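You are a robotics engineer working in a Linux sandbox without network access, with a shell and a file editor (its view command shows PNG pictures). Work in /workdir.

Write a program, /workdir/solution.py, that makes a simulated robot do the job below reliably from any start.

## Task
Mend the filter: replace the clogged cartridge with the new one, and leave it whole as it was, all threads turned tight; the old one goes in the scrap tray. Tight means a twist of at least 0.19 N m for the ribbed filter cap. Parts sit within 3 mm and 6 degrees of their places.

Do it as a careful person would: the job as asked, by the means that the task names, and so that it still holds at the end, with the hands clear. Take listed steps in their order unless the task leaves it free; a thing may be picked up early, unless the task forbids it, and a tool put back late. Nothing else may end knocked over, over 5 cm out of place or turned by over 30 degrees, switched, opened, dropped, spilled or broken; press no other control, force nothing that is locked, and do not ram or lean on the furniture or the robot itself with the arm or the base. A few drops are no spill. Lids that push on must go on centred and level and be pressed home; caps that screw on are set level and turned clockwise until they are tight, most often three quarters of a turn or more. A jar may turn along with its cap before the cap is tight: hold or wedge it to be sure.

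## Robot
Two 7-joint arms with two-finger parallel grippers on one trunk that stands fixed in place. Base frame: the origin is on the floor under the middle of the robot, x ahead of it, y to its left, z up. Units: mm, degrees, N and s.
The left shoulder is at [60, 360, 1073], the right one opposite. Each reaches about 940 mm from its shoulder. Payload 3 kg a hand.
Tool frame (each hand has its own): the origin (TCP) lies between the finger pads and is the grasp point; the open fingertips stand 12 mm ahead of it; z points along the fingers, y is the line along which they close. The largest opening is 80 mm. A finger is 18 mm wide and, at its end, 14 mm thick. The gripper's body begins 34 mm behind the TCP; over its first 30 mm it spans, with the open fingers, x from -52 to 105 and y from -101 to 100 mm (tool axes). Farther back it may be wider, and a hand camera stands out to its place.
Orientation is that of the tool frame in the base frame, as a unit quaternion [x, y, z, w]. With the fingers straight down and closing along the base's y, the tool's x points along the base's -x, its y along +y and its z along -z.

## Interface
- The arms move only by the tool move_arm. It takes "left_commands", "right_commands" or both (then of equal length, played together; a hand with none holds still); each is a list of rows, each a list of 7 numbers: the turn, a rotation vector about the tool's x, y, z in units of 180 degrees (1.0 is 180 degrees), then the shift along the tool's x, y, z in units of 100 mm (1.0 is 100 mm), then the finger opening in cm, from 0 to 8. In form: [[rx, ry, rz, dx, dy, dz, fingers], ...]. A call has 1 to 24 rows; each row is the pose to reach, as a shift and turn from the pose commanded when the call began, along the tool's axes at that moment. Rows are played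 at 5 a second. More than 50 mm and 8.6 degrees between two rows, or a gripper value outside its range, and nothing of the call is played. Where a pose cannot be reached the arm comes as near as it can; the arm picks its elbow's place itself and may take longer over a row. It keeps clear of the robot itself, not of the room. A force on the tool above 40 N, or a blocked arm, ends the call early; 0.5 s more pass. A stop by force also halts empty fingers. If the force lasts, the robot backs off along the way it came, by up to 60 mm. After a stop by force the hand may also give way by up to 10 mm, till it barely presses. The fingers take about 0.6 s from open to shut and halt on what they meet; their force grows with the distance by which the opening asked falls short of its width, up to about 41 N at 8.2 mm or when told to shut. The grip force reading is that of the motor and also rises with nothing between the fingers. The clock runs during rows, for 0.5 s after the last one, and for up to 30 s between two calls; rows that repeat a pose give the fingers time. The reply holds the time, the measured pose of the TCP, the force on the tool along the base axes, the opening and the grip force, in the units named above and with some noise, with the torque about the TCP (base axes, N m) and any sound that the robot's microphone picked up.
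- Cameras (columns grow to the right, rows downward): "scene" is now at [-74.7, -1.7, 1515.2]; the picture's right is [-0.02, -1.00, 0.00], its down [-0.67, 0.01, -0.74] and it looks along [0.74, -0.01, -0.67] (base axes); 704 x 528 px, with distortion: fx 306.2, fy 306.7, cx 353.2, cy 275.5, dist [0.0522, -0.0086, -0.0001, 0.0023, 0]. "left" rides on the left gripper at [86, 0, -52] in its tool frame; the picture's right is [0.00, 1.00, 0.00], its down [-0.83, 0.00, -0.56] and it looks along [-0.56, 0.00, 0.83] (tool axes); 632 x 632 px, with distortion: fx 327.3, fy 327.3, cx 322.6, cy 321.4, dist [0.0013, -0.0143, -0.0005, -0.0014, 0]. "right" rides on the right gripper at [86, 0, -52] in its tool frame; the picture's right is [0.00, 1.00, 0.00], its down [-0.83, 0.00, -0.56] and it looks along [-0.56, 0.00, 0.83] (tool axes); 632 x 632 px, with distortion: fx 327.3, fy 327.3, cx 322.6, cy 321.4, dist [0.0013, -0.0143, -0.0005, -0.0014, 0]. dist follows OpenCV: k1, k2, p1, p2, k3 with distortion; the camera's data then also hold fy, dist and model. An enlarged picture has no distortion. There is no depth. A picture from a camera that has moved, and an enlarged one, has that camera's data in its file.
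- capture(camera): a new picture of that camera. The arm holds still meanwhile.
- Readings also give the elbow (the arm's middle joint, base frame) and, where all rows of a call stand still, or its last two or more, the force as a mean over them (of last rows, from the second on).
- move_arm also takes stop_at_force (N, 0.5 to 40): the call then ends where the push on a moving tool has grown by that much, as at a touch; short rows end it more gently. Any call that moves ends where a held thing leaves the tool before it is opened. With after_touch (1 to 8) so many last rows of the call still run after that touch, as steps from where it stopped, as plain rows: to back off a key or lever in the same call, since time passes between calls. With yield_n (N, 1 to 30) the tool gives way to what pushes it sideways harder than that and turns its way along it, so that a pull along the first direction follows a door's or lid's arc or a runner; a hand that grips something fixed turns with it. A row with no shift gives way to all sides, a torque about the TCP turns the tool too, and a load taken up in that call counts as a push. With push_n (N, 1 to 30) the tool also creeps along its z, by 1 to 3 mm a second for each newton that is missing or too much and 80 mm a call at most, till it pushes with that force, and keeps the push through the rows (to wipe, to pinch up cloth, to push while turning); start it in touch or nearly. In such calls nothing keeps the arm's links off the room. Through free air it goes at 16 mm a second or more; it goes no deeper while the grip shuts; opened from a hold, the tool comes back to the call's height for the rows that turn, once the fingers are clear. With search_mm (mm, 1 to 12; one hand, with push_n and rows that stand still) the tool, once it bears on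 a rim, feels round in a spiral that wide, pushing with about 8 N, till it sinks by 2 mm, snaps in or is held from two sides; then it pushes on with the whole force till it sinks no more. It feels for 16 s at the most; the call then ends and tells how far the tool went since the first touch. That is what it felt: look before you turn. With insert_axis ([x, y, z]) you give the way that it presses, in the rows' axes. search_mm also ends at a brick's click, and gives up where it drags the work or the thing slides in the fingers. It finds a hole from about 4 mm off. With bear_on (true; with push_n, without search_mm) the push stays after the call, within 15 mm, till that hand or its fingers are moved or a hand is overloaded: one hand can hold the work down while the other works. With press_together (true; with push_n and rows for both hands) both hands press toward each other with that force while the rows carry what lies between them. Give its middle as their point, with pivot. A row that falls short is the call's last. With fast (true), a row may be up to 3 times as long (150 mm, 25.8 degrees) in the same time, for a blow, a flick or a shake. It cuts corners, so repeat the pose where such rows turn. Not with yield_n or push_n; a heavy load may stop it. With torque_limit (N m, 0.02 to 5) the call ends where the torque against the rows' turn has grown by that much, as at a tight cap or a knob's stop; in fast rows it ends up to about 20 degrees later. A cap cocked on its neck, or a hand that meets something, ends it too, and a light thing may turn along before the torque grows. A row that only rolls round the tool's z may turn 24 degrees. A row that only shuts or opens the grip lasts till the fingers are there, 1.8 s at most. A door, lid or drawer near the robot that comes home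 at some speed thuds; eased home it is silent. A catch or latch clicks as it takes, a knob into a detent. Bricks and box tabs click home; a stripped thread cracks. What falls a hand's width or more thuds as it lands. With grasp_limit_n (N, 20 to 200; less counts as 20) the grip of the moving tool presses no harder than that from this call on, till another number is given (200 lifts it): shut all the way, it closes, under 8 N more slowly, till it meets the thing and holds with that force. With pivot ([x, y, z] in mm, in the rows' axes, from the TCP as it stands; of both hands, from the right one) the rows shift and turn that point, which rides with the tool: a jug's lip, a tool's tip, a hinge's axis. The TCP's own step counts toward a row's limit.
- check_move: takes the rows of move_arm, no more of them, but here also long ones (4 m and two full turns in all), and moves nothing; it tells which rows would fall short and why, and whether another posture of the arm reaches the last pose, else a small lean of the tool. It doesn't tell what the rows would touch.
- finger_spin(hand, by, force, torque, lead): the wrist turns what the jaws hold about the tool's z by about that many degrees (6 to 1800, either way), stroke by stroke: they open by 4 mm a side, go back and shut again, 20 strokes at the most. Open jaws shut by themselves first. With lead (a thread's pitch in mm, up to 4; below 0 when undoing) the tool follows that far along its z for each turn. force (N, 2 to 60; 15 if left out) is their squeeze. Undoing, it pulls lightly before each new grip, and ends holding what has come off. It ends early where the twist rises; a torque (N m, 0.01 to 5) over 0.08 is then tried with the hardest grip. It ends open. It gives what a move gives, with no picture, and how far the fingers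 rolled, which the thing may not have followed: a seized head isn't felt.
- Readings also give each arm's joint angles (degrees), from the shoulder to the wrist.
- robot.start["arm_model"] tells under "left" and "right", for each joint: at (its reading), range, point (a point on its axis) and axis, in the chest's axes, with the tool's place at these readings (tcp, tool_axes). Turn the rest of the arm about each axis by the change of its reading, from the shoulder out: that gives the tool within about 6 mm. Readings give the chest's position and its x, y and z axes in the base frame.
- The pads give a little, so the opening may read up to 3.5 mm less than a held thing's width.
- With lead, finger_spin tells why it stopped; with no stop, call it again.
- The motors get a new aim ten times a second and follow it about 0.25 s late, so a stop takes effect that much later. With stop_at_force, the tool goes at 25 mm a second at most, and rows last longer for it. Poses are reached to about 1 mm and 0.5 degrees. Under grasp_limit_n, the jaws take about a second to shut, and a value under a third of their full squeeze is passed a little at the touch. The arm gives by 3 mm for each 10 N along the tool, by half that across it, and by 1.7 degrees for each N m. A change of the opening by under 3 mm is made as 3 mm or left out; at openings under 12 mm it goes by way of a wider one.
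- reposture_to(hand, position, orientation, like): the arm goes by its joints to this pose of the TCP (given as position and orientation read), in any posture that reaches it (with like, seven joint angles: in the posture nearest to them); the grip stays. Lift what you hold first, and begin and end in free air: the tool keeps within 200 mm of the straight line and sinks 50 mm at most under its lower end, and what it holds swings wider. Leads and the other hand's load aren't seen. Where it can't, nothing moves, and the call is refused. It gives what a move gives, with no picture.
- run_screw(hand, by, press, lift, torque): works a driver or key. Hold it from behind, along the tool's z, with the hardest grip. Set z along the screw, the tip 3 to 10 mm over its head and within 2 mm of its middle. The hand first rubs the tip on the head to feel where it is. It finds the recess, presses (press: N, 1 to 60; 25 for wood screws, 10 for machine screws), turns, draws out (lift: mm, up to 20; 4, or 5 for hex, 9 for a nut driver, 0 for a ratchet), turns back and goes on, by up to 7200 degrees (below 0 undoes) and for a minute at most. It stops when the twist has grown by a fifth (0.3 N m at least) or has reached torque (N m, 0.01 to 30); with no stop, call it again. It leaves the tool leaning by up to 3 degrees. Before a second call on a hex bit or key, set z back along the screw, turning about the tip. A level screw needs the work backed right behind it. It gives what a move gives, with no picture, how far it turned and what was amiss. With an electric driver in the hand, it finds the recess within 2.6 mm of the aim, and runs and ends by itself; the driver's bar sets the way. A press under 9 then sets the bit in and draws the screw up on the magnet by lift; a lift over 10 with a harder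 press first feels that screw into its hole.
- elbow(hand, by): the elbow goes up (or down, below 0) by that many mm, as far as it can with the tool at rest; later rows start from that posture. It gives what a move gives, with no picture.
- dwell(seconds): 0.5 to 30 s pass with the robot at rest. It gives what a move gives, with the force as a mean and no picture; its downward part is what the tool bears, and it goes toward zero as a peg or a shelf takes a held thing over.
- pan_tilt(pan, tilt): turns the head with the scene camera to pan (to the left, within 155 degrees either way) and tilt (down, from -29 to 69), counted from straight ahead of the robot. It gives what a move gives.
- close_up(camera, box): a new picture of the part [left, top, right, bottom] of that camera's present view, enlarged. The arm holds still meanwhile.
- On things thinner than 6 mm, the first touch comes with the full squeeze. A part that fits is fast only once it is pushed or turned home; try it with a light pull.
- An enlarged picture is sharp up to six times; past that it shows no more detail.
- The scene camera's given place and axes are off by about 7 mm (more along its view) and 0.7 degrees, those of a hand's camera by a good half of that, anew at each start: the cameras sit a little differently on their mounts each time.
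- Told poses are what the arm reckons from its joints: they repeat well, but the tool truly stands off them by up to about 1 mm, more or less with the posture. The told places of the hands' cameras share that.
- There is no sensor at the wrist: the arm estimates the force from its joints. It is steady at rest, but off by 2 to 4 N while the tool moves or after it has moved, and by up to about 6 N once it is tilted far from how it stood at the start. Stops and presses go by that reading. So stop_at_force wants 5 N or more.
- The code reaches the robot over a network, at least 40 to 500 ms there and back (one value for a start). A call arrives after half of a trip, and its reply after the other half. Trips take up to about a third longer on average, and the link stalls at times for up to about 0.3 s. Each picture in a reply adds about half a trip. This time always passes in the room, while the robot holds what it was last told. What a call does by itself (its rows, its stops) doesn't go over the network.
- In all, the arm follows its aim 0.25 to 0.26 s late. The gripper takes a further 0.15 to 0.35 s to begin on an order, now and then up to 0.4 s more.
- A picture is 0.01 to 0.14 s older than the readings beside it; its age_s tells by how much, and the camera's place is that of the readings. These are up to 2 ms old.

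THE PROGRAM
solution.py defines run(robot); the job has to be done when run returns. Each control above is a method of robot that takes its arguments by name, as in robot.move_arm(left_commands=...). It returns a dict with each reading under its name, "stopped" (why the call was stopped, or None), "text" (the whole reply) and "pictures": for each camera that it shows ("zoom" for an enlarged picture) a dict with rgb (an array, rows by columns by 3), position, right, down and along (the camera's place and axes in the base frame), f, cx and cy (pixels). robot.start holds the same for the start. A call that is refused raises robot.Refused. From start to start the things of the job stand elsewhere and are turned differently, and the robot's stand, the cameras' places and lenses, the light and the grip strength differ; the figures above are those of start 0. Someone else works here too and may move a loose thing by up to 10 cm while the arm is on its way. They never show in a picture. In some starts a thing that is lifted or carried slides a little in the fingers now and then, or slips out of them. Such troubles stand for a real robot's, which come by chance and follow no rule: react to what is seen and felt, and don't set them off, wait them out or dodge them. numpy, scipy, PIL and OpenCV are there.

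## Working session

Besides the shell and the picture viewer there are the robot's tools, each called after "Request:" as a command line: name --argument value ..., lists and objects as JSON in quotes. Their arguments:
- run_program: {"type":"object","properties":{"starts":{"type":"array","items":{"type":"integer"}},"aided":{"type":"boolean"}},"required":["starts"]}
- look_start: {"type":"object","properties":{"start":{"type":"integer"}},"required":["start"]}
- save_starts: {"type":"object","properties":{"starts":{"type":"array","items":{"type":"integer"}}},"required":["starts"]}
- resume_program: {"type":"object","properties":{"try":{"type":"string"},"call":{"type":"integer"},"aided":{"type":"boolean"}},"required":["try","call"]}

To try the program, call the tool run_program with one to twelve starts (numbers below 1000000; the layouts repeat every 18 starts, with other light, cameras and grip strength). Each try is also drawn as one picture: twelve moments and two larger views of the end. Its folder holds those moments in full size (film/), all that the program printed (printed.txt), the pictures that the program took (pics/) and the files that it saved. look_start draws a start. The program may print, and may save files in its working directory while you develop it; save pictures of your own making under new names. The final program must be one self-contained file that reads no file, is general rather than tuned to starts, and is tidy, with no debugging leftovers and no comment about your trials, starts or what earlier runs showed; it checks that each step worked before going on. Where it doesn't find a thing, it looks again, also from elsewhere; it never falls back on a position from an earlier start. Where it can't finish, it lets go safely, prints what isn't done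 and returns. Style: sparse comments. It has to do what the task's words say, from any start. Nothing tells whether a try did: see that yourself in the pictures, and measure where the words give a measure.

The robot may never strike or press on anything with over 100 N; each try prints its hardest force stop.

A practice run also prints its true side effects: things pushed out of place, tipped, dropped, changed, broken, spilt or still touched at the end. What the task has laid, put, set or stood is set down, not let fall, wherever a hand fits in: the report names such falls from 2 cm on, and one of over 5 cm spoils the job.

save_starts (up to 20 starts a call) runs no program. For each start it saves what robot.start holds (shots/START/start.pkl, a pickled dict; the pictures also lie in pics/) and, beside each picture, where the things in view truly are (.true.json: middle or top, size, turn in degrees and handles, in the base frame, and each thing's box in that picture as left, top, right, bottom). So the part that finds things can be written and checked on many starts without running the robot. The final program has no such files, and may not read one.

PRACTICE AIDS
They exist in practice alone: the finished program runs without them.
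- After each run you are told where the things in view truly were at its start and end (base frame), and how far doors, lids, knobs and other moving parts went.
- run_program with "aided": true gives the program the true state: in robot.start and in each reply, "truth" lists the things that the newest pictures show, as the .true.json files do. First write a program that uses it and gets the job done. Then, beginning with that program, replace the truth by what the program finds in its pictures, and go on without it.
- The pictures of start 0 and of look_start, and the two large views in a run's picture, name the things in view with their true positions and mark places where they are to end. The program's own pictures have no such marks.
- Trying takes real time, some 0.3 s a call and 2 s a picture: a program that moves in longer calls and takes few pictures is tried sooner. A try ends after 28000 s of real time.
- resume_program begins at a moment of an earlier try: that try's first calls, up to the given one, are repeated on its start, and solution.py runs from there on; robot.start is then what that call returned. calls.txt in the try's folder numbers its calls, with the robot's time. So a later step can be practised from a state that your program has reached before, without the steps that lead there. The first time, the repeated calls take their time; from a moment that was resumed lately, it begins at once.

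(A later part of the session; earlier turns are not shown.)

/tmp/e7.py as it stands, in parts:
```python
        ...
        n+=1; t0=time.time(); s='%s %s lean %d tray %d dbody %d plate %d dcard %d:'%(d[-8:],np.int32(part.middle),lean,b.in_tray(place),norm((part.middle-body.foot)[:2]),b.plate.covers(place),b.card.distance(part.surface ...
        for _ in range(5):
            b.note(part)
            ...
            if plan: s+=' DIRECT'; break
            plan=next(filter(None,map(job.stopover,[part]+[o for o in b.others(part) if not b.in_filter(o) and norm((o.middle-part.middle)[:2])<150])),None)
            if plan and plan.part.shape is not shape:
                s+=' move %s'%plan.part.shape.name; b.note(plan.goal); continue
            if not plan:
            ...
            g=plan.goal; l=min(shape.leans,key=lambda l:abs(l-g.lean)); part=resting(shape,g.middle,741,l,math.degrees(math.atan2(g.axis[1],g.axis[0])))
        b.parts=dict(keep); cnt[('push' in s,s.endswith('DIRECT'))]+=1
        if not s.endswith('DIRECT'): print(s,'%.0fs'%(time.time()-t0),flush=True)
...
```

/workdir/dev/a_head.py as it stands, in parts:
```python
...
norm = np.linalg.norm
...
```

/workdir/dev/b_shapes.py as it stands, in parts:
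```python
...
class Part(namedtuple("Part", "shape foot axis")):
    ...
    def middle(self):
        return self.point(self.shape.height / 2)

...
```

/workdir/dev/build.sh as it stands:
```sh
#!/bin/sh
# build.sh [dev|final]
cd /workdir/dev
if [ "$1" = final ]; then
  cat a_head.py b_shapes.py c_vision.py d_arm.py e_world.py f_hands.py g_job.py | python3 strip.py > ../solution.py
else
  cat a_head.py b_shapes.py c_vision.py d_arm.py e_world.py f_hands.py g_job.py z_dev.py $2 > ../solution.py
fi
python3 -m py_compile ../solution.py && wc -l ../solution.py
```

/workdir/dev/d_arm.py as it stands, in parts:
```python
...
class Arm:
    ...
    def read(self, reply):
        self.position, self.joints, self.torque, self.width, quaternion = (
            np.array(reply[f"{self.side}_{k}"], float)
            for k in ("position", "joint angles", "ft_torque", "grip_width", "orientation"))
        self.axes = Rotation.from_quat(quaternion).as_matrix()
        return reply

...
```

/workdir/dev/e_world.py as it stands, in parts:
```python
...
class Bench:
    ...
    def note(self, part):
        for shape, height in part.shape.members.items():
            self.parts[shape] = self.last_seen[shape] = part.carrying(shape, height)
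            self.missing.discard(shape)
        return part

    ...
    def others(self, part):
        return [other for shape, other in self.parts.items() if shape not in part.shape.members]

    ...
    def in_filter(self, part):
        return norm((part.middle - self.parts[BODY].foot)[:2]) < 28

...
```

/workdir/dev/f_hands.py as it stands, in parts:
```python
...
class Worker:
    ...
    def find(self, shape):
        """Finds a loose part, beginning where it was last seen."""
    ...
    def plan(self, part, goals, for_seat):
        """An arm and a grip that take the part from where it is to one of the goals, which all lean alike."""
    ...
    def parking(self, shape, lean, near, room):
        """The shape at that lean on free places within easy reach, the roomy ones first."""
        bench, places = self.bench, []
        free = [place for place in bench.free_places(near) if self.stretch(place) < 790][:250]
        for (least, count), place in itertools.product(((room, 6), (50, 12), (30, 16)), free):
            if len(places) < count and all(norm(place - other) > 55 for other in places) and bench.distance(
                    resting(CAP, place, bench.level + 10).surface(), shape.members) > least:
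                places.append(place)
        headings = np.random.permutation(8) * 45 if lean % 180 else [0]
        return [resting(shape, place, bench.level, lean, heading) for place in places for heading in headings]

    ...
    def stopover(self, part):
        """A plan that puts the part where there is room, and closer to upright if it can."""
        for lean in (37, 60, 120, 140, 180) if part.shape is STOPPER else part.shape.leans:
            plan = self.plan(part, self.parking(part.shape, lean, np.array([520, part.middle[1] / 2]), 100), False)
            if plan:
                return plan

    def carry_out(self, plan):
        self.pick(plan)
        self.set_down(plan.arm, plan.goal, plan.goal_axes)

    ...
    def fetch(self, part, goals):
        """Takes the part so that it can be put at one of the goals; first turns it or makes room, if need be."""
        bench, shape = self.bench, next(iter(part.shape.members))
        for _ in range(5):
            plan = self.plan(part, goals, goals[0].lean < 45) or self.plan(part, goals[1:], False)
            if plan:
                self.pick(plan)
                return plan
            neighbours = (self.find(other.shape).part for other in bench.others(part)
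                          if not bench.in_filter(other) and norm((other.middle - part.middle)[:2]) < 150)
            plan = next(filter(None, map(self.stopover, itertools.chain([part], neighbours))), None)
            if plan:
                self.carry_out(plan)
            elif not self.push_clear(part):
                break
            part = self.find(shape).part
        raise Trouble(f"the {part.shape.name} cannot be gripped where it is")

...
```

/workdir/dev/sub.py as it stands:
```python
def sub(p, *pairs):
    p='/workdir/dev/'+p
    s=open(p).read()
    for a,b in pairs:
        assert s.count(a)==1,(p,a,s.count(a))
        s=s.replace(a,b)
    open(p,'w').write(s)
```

```bash
cd /workdir/dev; python3 - <<'E'
exec(open('sub.py').read())
sub('f_hands.py',('''        headings = np.random.permutation(8) * 45 if lean % 180 else [0]
''','''        # A part whose top points at the robot is the easiest to stand up.
        headings = sorted(range(0, 360, 45), key=lambda h: abs(h - 180) + 60 * np.random.rand()) if lean % 180 else [0]
'''),
('''        bench, shape = self.bench, next(iter(part.shape.members))
        for _ in range(5):
''','''        bench, shape, cleared = self.bench, next(iter(part.shape.members)), set()
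        for _ in range(6):
'''),
('''            neighbours = (self.find(other.shape).part for other in bench.others(part)
                          if not bench.in_filter(other) and norm((other.middle - part.middle)[:2]) < 150)
''','''            neighbours = (self.find(other.shape).part for other in bench.others(part) if other.shape not in cleared
                          and not bench.in_filter(other) and norm((other.middle - part.middle)[:2]) < 150)
'''),
('''                self.carry_out(plan)
            elif not''','''                self.carry_out(plan)
                cleared |= set(plan.part.shape.members)
            elif not'''))
s=open('/tmp/e7.py').read()
s=s.replace("for _ in range(5):","done=set()\n        for _ in range(6):").replace("if not b.in_filter(o) and","if o.shape not in done and not b.in_filter(o) and").replace("b.note(plan.goal); continue","b.note(plan.goal); done.add(plan.part.shape); continue")
s=s.replace("cnt[('push' in s,s.endswith('DIRECT'))]+=1","cnt[(s.count('via'),'push' in s,s.endswith('DIRECT'))]+=1")
open('/tmp/e7.py','w').write(s)
E
awk 'length>120{print FILENAME": "FNR}' [a-g]_*.py; cd ..; (timeout 570 python3 /tmp/e7.py s 1 12 > /tmp/es.txt 2>&1 &  (timeout 280 python3 /tmp/e7.py n 1 8 > /tmp/eo.txt 2>&1;  timeout 280 python3 /tmp/e7.py c 1 8 >> /tmp/eo.txt 2>&1) ; wait); cut -c1-300 /tmp/es.txt /tmp/eo.txt
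```

```text
start100 [830   9 754] lean 180 tray 0 dbody 94 plate 0 dcard 84: move cap NONE(7 ways) 58s
start104 [700 169 754] lean 120 tray 0 dbody 125 plate 0 dcard 166: via 119 via 119 via 119 via 119 via 119 via 119 3s
start104 [757  56 754] lean 120 tray 0 dbody 102 plate 0 dcard 64: push [ 61 114] l tilt 0 h 35 via 119 via 119 via 119 via 119 via 119 4s
Counter({(0, False, True): 40, (2, False, True): 36, (0, True, True): 5, (1, False, True): 5, (2, True, True): 2, (3, False, True): 2, (1, True, True): 2, (0, False, False): 1, (6, False, False): 1, (5, True, False): 1, (3, True, True): 1})
start104 [594 106 767] lean 90 tray 0 dbody 81 plate 1 dcard 211: NONE(1 ways) 3s
start110 [865 178 757] lean 90 tray 0 dbody 284 plate 0 dcard 116: move old cartridge push [-128   17] l tilt 15 h 37 NONE(0 ways) 3s
start106 [853  30 757] lean 90 tray 0 dbody 178 plate 0 dcard 36: NONE(3 ways) 24s
start117 [830 -25 767] lean 90 tray 0 dbody 85 plate 1 dcard 109: NONE(4 ways) 13s
Counter({(0, False, True): 37, (1, False, True): 11, (0, True, True): 8, (1, True, True): 4, (0, False, False): 3, (0, True, False): 1})
Counter({(1, False, True): 38, (0, False, True): 21, (0, True, True): 3, (1, True, True): 1, (2, False, True): 1})
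```

```bash
cd /workdir/dev; python3 - <<'E'
exec(open('sub.py').read())
sub('f_hands.py',('''            plan = self.plan(part, self.parking(part.shape, lean, np.array([520, part.middle[1] / 2]), 100), False)
''','''            goals = [goal for goal in self.parking(part.shape, lean, np.array([520, part.middle[1] / 2]), 100)
                     if abs(lean - part.lean) > 15 or norm(goal.middle - part.middle) > 60]
            plan = self.plan(part, goals, False)
'''))
E
cd ..; (timeout 570 python3 /tmp/e7.py s 1 12 > /tmp/es.txt 2>&1 &  (timeout 570 python3 /tmp/e7.py s 2 12 > /tmp/eo.txt 2>&1) ; wait); cut -c1-300 /tmp/es.txt /tmp/eo.txt
```

```text
start100 [830   9 754] lean 180 tray 0 dbody 94 plate 0 dcard 84: move cap NONE(7 ways) 60s
Counter({(0, False, True): 40, (2, False, True): 36, (0, True, True): 5, (1, False, True): 5, (2, True, True): 3, (3, False, True): 3, (1, True, True): 2, (0, False, False): 1, (3, True, True): 1})
start102 [ 791 -151  754] lean 180 tray 0 dbody 103 plate 0 dcard 26: NONE(1 ways) 17s
start102 [823 -69 755] lean 37 tray 0 dbody 165 plate 0 dcard 1: NONE(6 ways) 36s
start110 [673 165 758] lean 120 tray 1 dbody 199 plate 0 dcard 259: move old cartridge push [25 42] l tilt 0 h 19 NONE(0 ways) 11s
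Counter({(2, False, True): 47, (0, False, True): 24, (1, False, True): 9, (2, True, True): 9, (0, False, False): 2, (3, False, True): 2, (1, True, True): 2, (0, True, False): 1})
```

```bash
cd /workdir/dev; cat > x_cfg.py <<'E'

DROP_SHAPES = [('stopper', False), ('stopper', False), ('old cartridge', False), ('old cartridge', False), ('new cartridge', False), ('cap', True)]
DROP_CALLS = [1, 1, 2, 2]
E
awk 'length>120{print FILENAME": "FNR}' [a-g]_*.py; ./build.sh dev "x_cfg.py x_drop.py"
```

```text
1697 ../solution.py
```

Request:
run_program --starts '[16,14,3,2,6,7,8,9,11,13,15,17]'

```text
start 16: the program ran to its end; ended at 635 s after 365 calls; force stops 0; side effects: filter clogged was dropped, not set down; picture: runs/036_start16/film.png
truly, at the start (base frame, mm): washer filter body middle [790.0, -137.0, 802.0], turned -141.0 degrees; cartridge middle [633.0, -98.0, 794.0], turned -146.0 degrees; ribbed filter cap middle [790.0, -137.0, 882.0], turned -141.0 degrees; clogged cartridge middle [790.0, -137.0, 837.0], turned -141.0 degrees; scrap tray top [720.0, 210.0, 744.0], turned -90.0 degrees; scrap tray middle [720.0, 210.0, 757.0], turned -90.0 degrees
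truly, at the end (base frame, mm): washer filter body middle [790.0, -137.0, 802.0], turned -141.0 degrees; cartridge middle [633.0, -98.0, 794.0], turned -146.0 degrees; cartridge stopper middle [773.0, 275.0, 757.0], turned 27.0 degrees; ribbed filter cap middle [821.0, -329.0, 773.0], turned -163.0 degrees; clogged cartridge middle [683.0, 227.0, 761.0], turned -1.0 degrees; scrap tray top [720.0, 211.0, 744.0], turned -90.0 degrees
[134 240s] TEST DROP ('old cartridge', False) [735. 160. 984.]
[134 240s] Trouble: the old cartridge slipped out of the fingers.
[224 389s] Trouble: the old cartridge cannot be gripped where it is.
[251 436s] Trouble: the old cartridge cannot be gripped where it is.
[278 482s] Trouble: the old cartridge cannot be gripped where it is.
[305 529s] Trouble: the old cartridge cannot be gripped where it is.
[332 576s] Trouble: the old cartridge cannot be gripped where it is.
[359 622s] Trouble: the old cartridge cannot be gripped where it is.
[365 635s] Not done: scrap old, insert new, insert stopper, put cap on, tighten, check.
[365 635s] cpu 61 clock 635.0 MB 398

start 14: the program ran to its end; ended at 674 s after 352 calls; force stops 0; side effects: none; picture: runs/036_start14/film.png
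truly, at the start (base frame, mm): washer filter body middle [655.0, 52.0, 802.0], turned -103.0 degrees; cartridge middle [605.0, -134.0, 794.0], turned -36.0 degrees; ribbed filter cap middle [655.0, 52.0, 882.0], turned -103.0 degrees; clogged cartridge middle [655.0, 52.0, 837.0], turned -103.0 degrees; scrap tray top [670.0, 310.0, 744.0], turned -90.0 degrees; scrap tray middle [670.0, 310.0, 757.0], turned -90.0 degrees
truly, at the end (base frame, mm): washer filter body middle [655.0, 52.0, 802.0], turned -103.0 degrees; cartridge middle [655.0, 51.0, 837.0], turned -28.0 degrees; ribbed filter cap middle [655.0, 52.0, 882.0], turned -40.0 degrees; clogged cartridge middle [673.0, 313.0, 798.0], turned -75.0 degrees; scrap tray top [670.0, 310.0, 744.0], turned -90.0 degrees; scrap tray middle [670.0, 310.0, 757.0], turned -90.0 degrees
[204 378s] TEST DROP ('stopper', False) [654.  51. 949.]
[204 378s] Trouble: the stopper slipped out of the fingers.
[352 674s] The filter is mended.
[352 674s] cpu 28 clock 673.9 MB 398

start 3: the program ran to its end; ended at 725 s after 377 calls; force stops 0; side effects: filter clogged was dropped, not set down; picture: runs/036_start3/film.png
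truly, at the start (base frame, mm): washer filter body middle [759.0, -148.0, 802.0], turned -152.0 degrees; cartridge middle [719.0, -304.0, 794.0], turned 58.0 degrees; ribbed filter cap middle [759.0, -148.0, 882.0], turned -152.0 degrees; clogged cartridge middle [759.0, -148.0, 837.0], turned -152.0 degrees; scrap tray top [720.0, 260.0, 744.0], turned -90.0 degrees; scrap tray middle [720.0, 260.0, 757.0], turned -90.0 degrees
truly, at the end (base frame, mm): washer filter body middle [759.0, -148.0, 802.0], turned -152.0 degrees; cartridge middle [759.0, -149.0, 837.0], turned 56.0 degrees; ribbed filter cap middle [759.0, -148.0, 882.0], turned -106.0 degrees; clogged cartridge middle [719.0, 260.0, 798.0], turned -130.0 degrees; scrap tray top [720.0, 260.0, 744.0], turned -90.0 degrees
[135 257s] TEST DROP ('old cartridge', False) [718. 234. 981.]
[135 257s] Trouble: the old cartridge slipped out of the fingers.
[377 725s] The filter is mended.
[377 725s] cpu 31 clock 725.2 MB 398

start 2: the program ran to its end; ended at 1232 s after 646 calls; force stops 0; side effects: filter clogged was dropped, not set down; picture: runs/036_start2/film.png
truly, at the start (base frame, mm): washer filter body middle [676.0, -34.0, 802.0], turned -95.0 degrees; cartridge middle [772.0, -208.0, 794.0], turned 131.0 degrees; ribbed filter cap middle [676.0, -34.0, 882.0], turned -95.0 degrees; clogged cartridge middle [676.0, -34.0, 837.0], turned -95.0 degrees; scrap tray top [720.0, 210.0, 744.0], turned -90.0 degrees; scrap tray middle [720.0, 210.0, 757.0], turned -90.0 degrees
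truly, at the end (base frame, mm): washer filter body middle [676.0, -34.0, 802.0], turned -95.0 degrees; cartridge middle [772.0, -208.0, 794.0], turned 131.0 degrees; cartridge stopper middle [661.0, 289.0, 758.0], turned 2.0 degrees; ribbed filter cap middle [671.0, -210.0, 773.0], turned -123.0 degrees; clogged cartridge middle [715.0, 89.0, 782.0], turned -27.0 degrees; scrap tray top [720.0, 211.0, 744.0], turned -90.0 degrees
[134 278s] TEST DROP ('old cartridge', False) [697.  69. 989.]
[134 278s] Trouble: the old cartridge slipped out of the fingers.
[218 436s] Trouble: the old cartridge is nowhere to be seen.
[289 568s] Trouble: the old cartridge is nowhere to be seen.
[360 700s] Trouble: the old cartridge is nowhere to be seen.
[431 831s] Trouble: the old cartridge is nowhere to be seen.
[501 960s] Trouble: the old cartridge is nowhere to be seen.
[571 1091s] Trouble: the old cartridge is nowhere to be seen.
[641 1222s] Trouble: the old cartridge is nowhere to be seen.
[646 1232s] Not done: find dropped parts, scrap old, insert new, insert stopper, put cap on, tighten, check.
[646 1232s] cpu 72 clock 1232.2 MB 398

start 6: the program ran to its end; ended at 817 s after 415 calls; force stops 0; side effects: none; picture: runs/036_start6/film.png
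truly, at the start (base frame, mm): washer filter body middle [713.0, -41.0, 802.0], turned -80.0 degrees; cartridge middle [652.0, -262.0, 794.0], turned -171.0 degrees; ribbed filter cap middle [713.0, -41.0, 882.0], turned -80.0 degrees; clogged cartridge middle [713.0, -41.0, 837.0], turned -80.0 degrees; scrap tray top [720.0, 210.0, 744.0], turned -90.0 degrees; scrap tray middle [720.0, 210.0, 757.0], turned -90.0 degrees
truly, at the end (base frame, mm): washer filter body middle [713.0, -41.0, 802.0], turned -80.0 degrees; cartridge middle [714.0, -41.0, 837.0], turned -144.0 degrees; ribbed filter cap middle [713.0, -41.0, 882.0], turned 66.0 degrees; clogged cartridge middle [718.0, 218.0, 798.0], turned -69.0 degrees; scrap tray top [720.0, 210.0, 744.0], turned -90.0 degrees
[234 440s]       stop: stopped in row 4 (right hand): the held thing left the tool; the commanded pose is now the measured one
[234 440s] Trouble: the cap slipped out of the fingers.
[275 526s] TEST DROP ('cap', True) [ 762. -213.  814.]
[275 526s] Trouble: the cap slipped out of the fingers.
[310 597s] Trouble: the cap has moved.
[415 817s] The filter is mended.
[415 817s] cpu 63 clock 816.9 MB 398

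start 7: the program ran to its end; ended at 660 s after 378 calls; force stops 0; side effects: filter clogged was dropped, not set down; picture: runs/036_start7/film.png
truly, at the start (base frame, mm): washer filter body middle [560.0, -1.0, 802.0], turned -71.0 degrees; cartridge middle [658.0, -366.0, 794.0], turned 113.0 degrees; ribbed filter cap middle [560.0, -1.0, 882.0], turned -71.0 degrees; clogged cartridge middle [560.0, -1.0, 837.0], turned -71.0 degrees; scrap tray top [570.0, 310.0, 744.0], turned -90.0 degrees; scrap tray middle [570.0, 310.0, 757.0], turned -90.0 degrees
truly, at the end (base frame, mm): washer filter body middle [560.0, -1.0, 802.0], turned -72.0 degrees; cartridge middle [561.0, -1.0, 837.0], turned 154.0 degrees; ribbed filter cap middle [560.0, -1.0, 882.0], turned -74.0 degrees; clogged cartridge middle [569.0, 308.0, 798.0], turned -18.0 degrees; scrap tray top [570.0, 310.0, 744.0], turned -90.0 degrees; scrap tray middle [570.0, 310.0, 757.0], turned -90.0 degrees
[136 238s] TEST DROP ('old cartridge', False) [573. 278. 978.]
[136 238s] Trouble: the old cartridge slipped out of the fingers.
[378 660s] The filter is mended.
[378 660s] cpu 30 clock 659.9 MB 403

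start 8: the program ran to its end; ended at 856 s after 395 calls; force stops 0; side effects: none; picture: runs/036_start8/film.png
truly, at the start (base frame, mm): washer filter body middle [657.0, -13.0, 802.0], turned -88.0 degrees; cartridge middle [680.0, -210.0, 794.0], turned 5.0 degrees; ribbed filter cap middle [657.0, -13.0, 882.0], turned -88.0 degrees; clogged cartridge middle [657.0, -13.0, 837.0], turned -88.0 degrees; scrap tray top [620.0, 210.0, 744.0], turned -90.0 degrees; scrap tray middle [620.0, 210.0, 757.0], turned -90.0 degrees
truly, at the end (base frame, mm): washer filter body middle [657.0, -13.0, 802.0], turned -88.0 degrees; cartridge middle [656.0, -13.0, 837.0], turned 9.0 degrees; ribbed filter cap middle [657.0, -13.0, 882.0], turned -145.0 degrees; clogged cartridge middle [625.0, 217.0, 798.0], turned -66.0 degrees; scrap tray top [620.0, 210.0, 744.0], turned -90.0 degrees; scrap tray middle [620.0, 210.0, 757.0], turned -90.0 degrees
[234 483s] Trouble: the cap has moved.
[263 541s] TEST DROP ('cap', True) [ 643. -106.  980.]
[263 541s] Trouble: the cap slipped out of the fingers.
[395 856s] The filter is mended.
[395 856s] cpu 51 clock 856.0 MB 403

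start 9: the program ran to its end; ended at 1592 s after 804 calls; force stops 0; side effects: filter plug on the floor; picture: runs/036_start9/film.png
truly, at the start (base frame, mm): washer filter body middle [807.0, -108.0, 802.0], turned -63.0 degrees; cartridge middle [664.0, -138.0, 794.0], turned 28.0 degrees; ribbed filter cap middle [807.0, -108.0, 882.0], turned -63.0 degrees; clogged cartridge middle [807.0, -108.0, 837.0], turned -63.0 degrees; scrap tray top [770.0, 360.0, 744.0], turned -90.0 degrees; scrap tray middle [770.0, 360.0, 757.0], turned -90.0 degrees
truly, at the end (base frame, mm): washer filter body middle [807.0, -109.0, 802.0], turned -63.0 degrees; cartridge middle [807.0, -108.0, 837.0], turned 16.0 degrees; ribbed filter cap middle [821.0, -300.0, 773.0], turned -81.0 degrees; clogged cartridge middle [772.0, 369.0, 761.0], turned -180.0 degrees; scrap tray top [770.0, 360.0, 744.0], turned -90.0 degrees
[137 264s] TEST DROP ('old cartridge', False) [794.  71. 993.]
[137 264s] Trouble: the old cartridge slipped out of the fingers.
[405 798s] Trouble: the stopper is nowhere to be seen.
[474 935s] Trouble: the stopper is nowhere to be seen.
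[537 1059s] Trouble: the stopper is nowhere to be seen.
[599 1183s] Trouble: the stopper is nowhere to be seen.
[661 1308s] Trouble: the stopper is nowhere to be seen.
[728 1442s] Trouble: the stopper is nowhere to be seen.
[798 1580s] Trouble: the stopper is nowhere to be seen.
[804 1592s] Not done: insert stopper, put cap on, tighten, check.
[804 1592s] cpu 233 clock 1592.3 MB 398

start 11: the program ran to its end; ended at 739 s after 367 calls; force stops 0; side effects: none; picture: runs/036_start11/film.png
truly, at the start (base frame, mm): washer filter body middle [725.0, -40.0, 802.0], turned -174.0 degrees; cartridge middle [622.0, -254.0, 794.0], turned 5.0 degrees; ribbed filter cap middle [725.0, -40.0, 882.0], turned -174.0 degrees; clogged cartridge middle [725.0, -40.0, 837.0], turned -174.0 degrees; scrap tray top [670.0, 260.0, 744.0], turned -90.0 degrees; scrap tray middle [670.0, 260.0, 757.0], turned -90.0 degrees
truly, at the end (base frame, mm): washer filter body middle [725.0, -40.0, 802.0], turned -174.0 degrees; cartridge middle [725.0, -40.0, 837.0], turned 19.0 degrees; ribbed filter cap middle [725.0, -40.0, 882.0], turned -28.0 degrees; clogged cartridge middle [673.0, 263.0, 798.0], turned -164.0 degrees; scrap tray top [670.0, 260.0, 744.0], turned -90.0 degrees
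[205 401s] TEST DROP ('stopper', False) [672. 264. 920.]
[205 401s] Trouble: the stopper slipped out of the fingers.
[367 739s] The filter is mended.
[367 739s] cpu 31 clock 738.6 MB 398

start 13: the program ran to its end; ended at 883 s after 469 calls; force stops 0; side effects: none; picture: runs/036_start13/film.png
truly, at the start (base frame, mm): washer filter body middle [686.0, 8.0, 802.0], turned -77.0 degrees; cartridge middle [647.0, -194.0, 794.0], turned -155.0 degrees; ribbed filter cap middle [686.0, 8.0, 882.0], turned -77.0 degrees; clogged cartridge middle [686.0, 8.0, 837.0], turned -77.0 degrees; scrap tray top [620.0, 310.0, 744.0], turned -90.0 degrees; scrap tray middle [620.0, 310.0, 757.0], turned -90.0 degrees
truly, at the end (base frame, mm): washer filter body middle [686.0, 8.0, 802.0], turned -77.0 degrees; cartridge middle [685.0, 7.0, 837.0], turned -151.0 degrees; cartridge stopper middle [685.0, 7.0, 896.0], turned -70.0 degrees; ribbed filter cap middle [686.0, 8.0, 882.0], turned 76.0 degrees; clogged cartridge middle [622.0, 315.0, 798.0], turned -42.0 degrees; scrap tray top [620.0, 310.0, 744.0], turned -90.0 degrees; scrap tray middle [620.0, 310.0, 757.0], turned -90.0 degrees
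[244 422s] TEST DROP ('cap', True) [673.  -6. 996.]
[244 422s] Trouble: the cap slipped out of the fingers.
[324 582s] extra {'left hand would fall short': 'row 1, 2, 3, 14, 15, 16, 17, 20, 21, 22, 23 (row 1: the arm would meet the other arm; short by 65.0 mm and 0.0 degrees; another posture of the arm reaches the last pose)'}
[325 582s] extra {'left hand would fall short': 'row 1 (row 1: the arm would meet the other arm; short by 148.0 mm and 0.0 degrees; no clear posture reaches the last pose from here; it does with the tool turned by [-9.0, -11.0, -5.0] degrees about the base axes)'}
[325 582s] Trouble: it found no way there; nothing moved.
[326 585s] extra {'left hand out of reach, approached as far as the arm can': 'row 10 (row 10: the arm would meet the other arm; short by 14.0 mm and 0.0 degrees)'}
[326 585s] Trouble: the left arm fell short.
[331 601s] extra {'left hand out of reach, approached as far as the arm can': 'row 13 (row 13: the arm would meet the other arm; short by 4.0 mm and 0.0 degrees)'}
[331 601s] Trouble: the left arm fell short.
[333 603s] extra {'left hand out of reach, approached as far as the arm can': 'row 1 (row 1: the arm would meet the other arm; short by 10.0 mm and 0.0 degrees)'}
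[333 603s] Trouble: the left arm fell short.
[335 605s] extra {'left hand out of reach, approached as far as the arm can': 'row 1 (row 1: the arm would meet the other arm; short by 10.0 mm and 0.0 degrees)'}
[335 605s] Trouble: the left arm fell short.
[468 883s] The filter is mended.
[468 883s] cpu 68 clock 883.0 MB 401

start 15: the program ran to its end; ended at 1744 s after 964 calls; force stops 0; side effects: filter clogged was dropped, not set down; picture: runs/036_start15/film.png
truly, at the start (base frame, mm): washer filter body middle [638.0, -130.0, 802.0], turned -72.0 degrees; cartridge middle [505.0, -172.0, 794.0], turned -9.0 degrees; ribbed filter cap middle [638.0, -130.0, 882.0], turned -72.0 degrees; clogged cartridge middle [638.0, -130.0, 837.0], turned -72.0 degrees; scrap tray top [620.0, 210.0, 744.0], turned -90.0 degrees; scrap tray middle [620.0, 210.0, 757.0], turned -90.0 degrees
truly, at the end (base frame, mm): washer filter body middle [638.0, -130.0, 802.0], turned -72.0 degrees; cartridge middle [505.0, -172.0, 794.0], turned -9.0 degrees; cartridge stopper middle [788.0, 191.0, 753.0], turned -119.0 degrees; ribbed filter cap middle [640.0, -330.0, 773.0], turned -97.0 degrees; clogged cartridge middle [646.0, 203.0, 777.0], turned -72.0 degrees; scrap tray top [620.0, 210.0, 744.0], turned -90.0 degrees; scrap tray middle [620.0, 210.0, 757.0], turned -90.0 degrees
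[133 256s] TEST DROP ('old cartridge', False) [618. 211. 977.]
[133 256s] Trouble: the old cartridge slipped out of the fingers.
[439 784s] Trouble: the old cartridge has moved.
[543 972s] Trouble: the old cartridge has moved.
[646 1159s] Trouble: the old cartridge has moved.
[749 1346s] Trouble: the old cartridge has moved.
[853 1535s] Trouble: the old cartridge has moved.
[957 1724s] Trouble: the old cartridge has moved.
[964 1744s] Not done: scrap old, insert new, insert stopper, put cap on, tighten, check.
[964 1744s] cpu 112 clock 1743.9 MB 476

start 17: the program ran to its end; ended at 803 s after 375 calls; force stops 0; side effects: none; picture: runs/036_start17/film.png
truly, at the start (base frame, mm): washer filter body middle [711.0, 54.0, 802.0], turned -82.0 degrees; cartridge middle [665.0, -172.0, 794.0], turned -38.0 degrees; ribbed filter cap middle [711.0, 54.0, 882.0], turned -82.0 degrees; clogged cartridge middle [711.0, 54.0, 837.0], turned -82.0 degrees; scrap tray top [720.0, 360.0, 744.0], turned -90.0 degrees; scrap tray middle [720.0, 360.0, 757.0], turned -90.0 degrees
truly, at the end (base frame, mm): washer filter body middle [711.0, 54.0, 802.0], turned -82.0 degrees; cartridge middle [711.0, 54.0, 837.0], turned -24.0 degrees; ribbed filter cap middle [711.0, 54.0, 882.0], turned 72.0 degrees; clogged cartridge middle [725.0, 364.0, 798.0], turned -56.0 degrees; scrap tray top [720.0, 360.0, 744.0], turned -90.0 degrees
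[205 431s] TEST DROP ('stopper', False) [716. 170. 943.]
[205 431s] Trouble: the stopper slipped out of the fingers.
[375 803s] The filter is mended.
[375 803s] cpu 33 clock 803.0 MB 398
```

```bash
cd /workdir/dev; wc -l a_head.py b_shapes.py c_vision.py d_arm.py e_world.py f_hands.py g_job.py; cat build.sh; cat g_job.py
```

```text
   53 a_head.py
  111 b_shapes.py
  234 c_vision.py
  160 d_arm.py
  258 e_world.py
  491 f_hands.py
  300 g_job.py
 1607 total
#!/bin/sh
# build.sh [dev|final]
cd /workdir/dev
if [ "$1" = final ]; then
  cat a_head.py b_shapes.py c_vision.py d_arm.py e_world.py f_hands.py g_job.py | python3 strip.py > ../solution.py
else
  cat a_head.py b_shapes.py c_vision.py d_arm.py e_world.py f_hands.py g_job.py z_dev.py $2 > ../solution.py
fi
python3 -m py_compile ../solution.py && wc -l ../solution.py
# ---------------------------------------------------------------- the job

STROKE = 150.0
LEAD = PITCH * STROKE / 360
# The arm's torque reading wanders by some 0.15 N m, so the cap is turned well past the 0.19 N m asked.
FIRM_TWIST = 0.45
TRIES = 7


class Job(Worker):
    def __init__(self, robot):
        super().__init__(robot)
        self.surveyed = self.tight = self.checked = False

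    @property
    def body(self):
        return self.bench.parts[BODY]

    def inside(self, shape):
        return shape in self.bench.parts and shape in self.bench.whole(self.body).shape.members

    def gap(self, shape):
        """How high a part stands above its seat."""
        return (self.bench.parts[shape].foot - self.body.foot)[2] - SEATS[shape]

    def home(self, shape, play=0.0):
        return (self.inside(shape) and shape not in self.unplaced and self.bench.parts[shape].lean < 5
                and self.gap(shape) < 3.5 + play)

    def scrapped(self):
        old = self.bench.parts.get(OLD)
        return bool(old and OLD not in self.unplaced and self.bench.in_tray(old.middle, 15)
                    and old.surface()[:, 2].min() < self.bench.level + 15)

    def survey(self):
        """Finds the things, and learns on the filter how the cameras sit."""
        bench = self.bench
        for view in self.overviews():
            bench.chart(view)
            bench.find_card(view)
            hits = bench.spot(view, CLOSED)
            if hits and hits[0][0] > SEEN:
                break
        else:
            raise Trouble("the filter is nowhere to be seen")
        closed = bench.note(hits[0][1])
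        for arm in self.arms:
            found = self.study(arm, closed, ALL_ROUND)
            if not found:
                raise Trouble("the filter is not where it seemed to be")
            closed = bench.note(found.part)
        bench.level = closed.foot[2]
        bench.note(closed._replace(shape=CLOSED.under(OLD, SEATS[OLD]).under(STOPPER, SEATS[STOPPER])))
        view = next(self.overviews())
        for _, seen in bench.spot(view, CLOSED, closed.middle)[:1]:
            turned = swing(unit(seen.middle - view.eye), unit(closed.middle - view.eye))
            self.head.error[3:] += turned @ view.told_axes * (norm(turned) < 3)
        log("cameras", None, [*self.left.camera.error, *self.right.camera.error, *self.head.error[3:]])
        bench.chart(view)
        bench.find_card(view)
        bench.find_tray(view)
        for score, new in bench.spot(view, NEW, leans=(0,))[:1]:
            log("new", new, score, view)
            if score > SEEN:
                bench.note(new)
        self.surveyed = True

    def seated(self, views, guess, play, least=SEEN):
        """Notes the part if the views show it up to that far from the guess."""
        directions = np.eye(3) if guess.shape is STOPPER else UP[None]
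        score, part = follow(views, guess, self.bench.screens(guess), play, directions)
        log("seated", part, [score, *(part.foot - guess.foot)], *views)
        if score >= least:
            return self.bench.note(part)

    def cocked_cap(self, views):
        """Notes the cap if it hangs askew on the filter."""
        others = self.bench.screens(Part(CAP, None, None))
        guesses = (Part(CAP, self.body.point(height), turn(UP * heading) @ turn([0, lean, 0]) @ UP)
                   for height, lean, heading in itertools.product((135, 155), (15, 35), range(0, 360, 30)))
        caps = (fit(views, guess, others, (8, 8, 8, 12, 12), (9, 6, 4, 2, 1)) for guess in guesses)
        cap = max(caps, key=lambda cap: mean_merit(views, cap, others))
        log("cocked", cap, mean_merit(views, cap, others), *views)
        if mean_merit(views, cap, others) > SURE:
            return self.bench.note(cap)

    def inspect(self, arm):
        """Measures the filter, and sees what it holds."""
        bench = self.bench
        whole = bench.whole(self.body)
        loosely_capped = whole._replace(shape=BODY.under(CAP, SEATS[CAP] + THREAD))
        for guess in itertools.chain((whole, self.body, loosely_capped), self.sightings(whole.shape)):
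            found = self.study(arm, guess)
            if found:
                break
        else:
            raise Trouble("the filter is nowhere to be seen")
        whole, views = bench.note(found.part._replace(shape=whole.shape)), found.views
        bench.plate = Plate(whole.foot, np.eye(3)).fitted(views, 0, range(0, 180, 2))
        cartridges = [shape for shape in (OLD, NEW) if shape in whole.shape.members] or (OLD, NEW)
        for shape in (CAP, STOPPER, *cartridges):
            if shape in whole.shape.members or shape not in bench.parts:
                bench.parts.pop(shape, None)
                guess = self.body.carrying(shape, SEATS[shape] + THREAD * 0.7 * (shape is CAP))
                # Under the stopper a cartridge hardly shows, but there has to be one.
                covered = shape in cartridges and self.inside(STOPPER)
                seen = self.seated(views, guess, *((0, 0) if covered else (12,)))
                if shape is CAP and CAP in self.unplaced:
                    seen = seen or self.cocked_cap(views)
                if seen and shape is not STOPPER:
                    break

    def locate(self, shape):
        """A part with what stands on it, whether in the filter or loose."""
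        bench = self.bench
        if self.inside(shape):
            return bench.whole(bench.parts[shape])
        if shape is STOPPER and OLD in bench.parts and not self.inside(OLD):
            if STOPPER not in bench.parts or STOPPER in bench.whole(bench.parts[OLD]).shape.members:
                _, old, views = self.find(OLD)
                bench.parts.pop(STOPPER, None)
                for end in (old, old.flipped()) if old.lean > 45 else (old,):
                    if self.seated(views, end.carrying(STOPPER, SEATS[STOPPER] - SEATS[OLD]), 10 * (old.lean < 45)):
                        return bench.parts[STOPPER]
        return self.find(shape).part

    def find_dropped_parts(self):
        for shape in SEATS:
            if shape in self.bench.missing:
                self.locate(shape)

    def straddle_cap(self):
        """Brings a hand straight down round the cap. Returns the arm and the grip."""
        cap, grip = self.bench.parts[CAP]._replace(axis=UP), grip_on(CAP, 48, 0)
        for arm in self.arms:
            axes = pointing(arm.bearing(cap.foot))
            if arm.solve(cap.top + UP * 60, axes) is not None:
                self.reach_for(arm, grip, cap, axes)
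                return arm, grip
        raise Trouble("the cap is out of reach")

    def regrip(self, arm, grip, stroke, limit=200):
        """Opens, turns the wrist back for that stroke and grips the cap again."""
        if arm.opening == 0:
            arm.jaws(opening_for(grip))
        arm.roll((arm.model["range"][6].mean() - arm.joints[6]) * arm.wrist_sense - stroke / 2, rate=22)
        self.close_on(arm, grip, limit)

    def stroke(self, arm, degrees, rate, **options):
        """Turns the cap, following its thread."""
        before = arm.aim[0]
        stopped = arm.roll(degrees, PITCH * degrees / 360, rate, **options)
        if not stopped:
            gap = np.clip(self.gap(CAP) + (arm.aim[0] - before)[2], 0, THREAD)
            self.bench.note(self.bench.parts[CAP].shifted(UP * (gap - self.gap(CAP))))
        return stopped

    def pulls_free(self, arm):
        """Tries the cap with a light pull."""
        before = arm.position[2]
        arm.rise(4, 2)
        log("pull", None, arm.position[2] - before)
        if arm.position[2] - before > 2.6:
            return True
        arm.rise(-4 - LEAD / 2)
        return False

    def take_cap_off(self):
        self.tight = False
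        plan = self.bench.parts[CAP].lean > 10 and self.stopover(self.bench.parts[CAP])
        if plan:
            return self.carry_out(plan)
        loose = CAP in self.unplaced or self.gap(CAP) > THREAD - 2.5
        thread = -1 if loose else THREAD + 0.5 - max(self.gap(CAP), 0)
        arm, grip = self.straddle_cap()
        self.regrip(arm, grip, -STROKE)
        for count in range(14):
            if thread < 0 and self.pulls_free(arm):
                break
            if count:
                self.regrip(arm, grip, -STROKE)
            self.stroke(arm, -STROKE, 18, torque_limit=FIRM_TWIST if thread < PITCH else 3)
            thread -= LEAD
        else:
            raise Trouble("the cap does not come off")
        self.lift(arm, grip, self.bench.parts[CAP].shifted(UP * 4), 80)
        self.park(arm, self.body.foot + [0, math.copysign(120, arm.shoulder[1]), 0])

    def find_tray(self):
        if not any(self.bench.find_tray(view) for view in self.overviews()):
            raise Trouble("the tray is nowhere to be seen")

    def scrap_old(self):
        old, tray = self.locate(OLD), self.bench.tray
        heading = math.degrees(math.atan2(tray.axes[1, 0], tray.axes[0, 0]))
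        goals = [resting(old.shape, tray.origin, self.bench.level + Tray.floor, lean, heading + turned)
                 for lean, turned in ((0, 0), (90, 0), (90, 180))]
        plan = self.fetch(old, goals[1:] if old.lean > 45 else goals[:1])
        old = self.set_down(plan.arm, plan.goal, plan.goal_axes)
        try:
            self.still_there(plan.arm.look(), old, self.bench.screens(old), 6)
        except Trouble:
            self.find(OLD)

    def insert_new(self):
        goal = self.body.carrying(NEW, SEATS[NEW])
        plan = self.fetch(self.locate(NEW), [goal])
        self.seat(plan.arm, goal, plan.goal_axes, self.body, 94)

    def insert_stopper(self):
        new = self.bench.parts[NEW]
        goal = new.carrying(STOPPER, SEATS[STOPPER] - SEATS[NEW])
        plan = self.fetch(self.locate(STOPPER), [goal])
        self.seat(plan.arm, goal, plan.goal_axes, new, 16)

    def put_cap_on(self):
        goal = self.body.carrying(CAP, SEATS[CAP] + THREAD)
        plan = self.fetch(self.locate(CAP), [goal])
        self.seat(plan.arm, goal, plan.goal_axes, self.bench.whole(self.body), 64)

    def tighten(self):
        arm, grip = self.straddle_cap()
        free = []
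        for count in range(12):
            self.regrip(arm, grip, STROKE, 25)
            if count == 0:
                arm.rise(-1)
            for _ in range(1 if self.gap(CAP) > LEAD + 1 else 3):
                far = self.gap(CAP) > LEAD + 1
                free.append(arm.twist)
                stopped = self.stroke(arm, STROKE if far else STROKE / 3, 15 if far else 3, torque_limit=FIRM_TWIST)
                log("stroke", None, [self.gap(CAP), arm.joints[6], free[-1], arm.twist, bool(stopped)])
                for _ in range(12 if stopped else 0):
                    arm.roll(2)
                    twist = arm.twist - np.median(free)
                    log("twist", None, twist)
                    if twist > FIRM_TWIST:
                        arm.jaws(opening_for(grip))
                        arm.rise(50)
                        self.tight = True
                        return
                if far or stopped:
                    break
        self.unplaced.add(CAP)
        raise Trouble("the cap does not get tight")

    def check(self):
        self.find_tray()
        self.find(OLD)
        self.checked = True

    def undone(self):
        """The steps still to do, in their order, with the arm that looks at the filter before each."""
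        if not self.surveyed:
            return [(self.survey, None)]
        filled = self.home(NEW) and self.home(STOPPER)
        cocked = CAP in self.unplaced or (self.tight and not self.home(CAP))
        return [(step, arm) for step, arm, needed in (
            (self.find_dropped_parts, self.right, self.bench.missing),
            (self.take_cap_off, self.right, self.inside(CAP) and (cocked or not filled)),
            (self.scrap_old, self.left, not self.scrapped()),
            (self.insert_new, self.right, not self.home(NEW)),
            (self.insert_stopper, self.left, not self.home(STOPPER)),
            (self.put_cap_on, self.right, not self.home(CAP, THREAD + 1)),
            (self.tighten, self.right, not self.tight),
            (self.check, self.right, not self.checked)) if needed]

    def advance(self):
        step, arm = self.undone()[0]
        if step == self.scrap_old:
            self.find_tray()
        if arm:
            self.inspect(arm)
        if step == self.undone()[0][0]:
            log(step.__name__.upper(), None)
            step()

    def attempt(self, action, *arguments):
        try:
            action(*arguments)
            return True
        except (Trouble, self.robot.Refused) as trouble:
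            print(f"Trouble: {trouble}.")
            return False

    def work(self):
        tries = Counter()
        while self.undone() and tries[self.undone()[0]] < TRIES:
            tries[self.undone()[0]] += 1
            if not self.attempt(self.advance):
                any(self.attempt(self.let_go) for _ in range(3))
        for arm in self.arms:
            self.attempt(self.rest, arm)


def run(robot):
    job = Job(robot)
    job.work()
    undone = [step.__name__.replace("_", " ") for step, _ in job.undone()]
    print(f"Not done: {', '.join(undone)}." if undone else "The filter is mended.")
```

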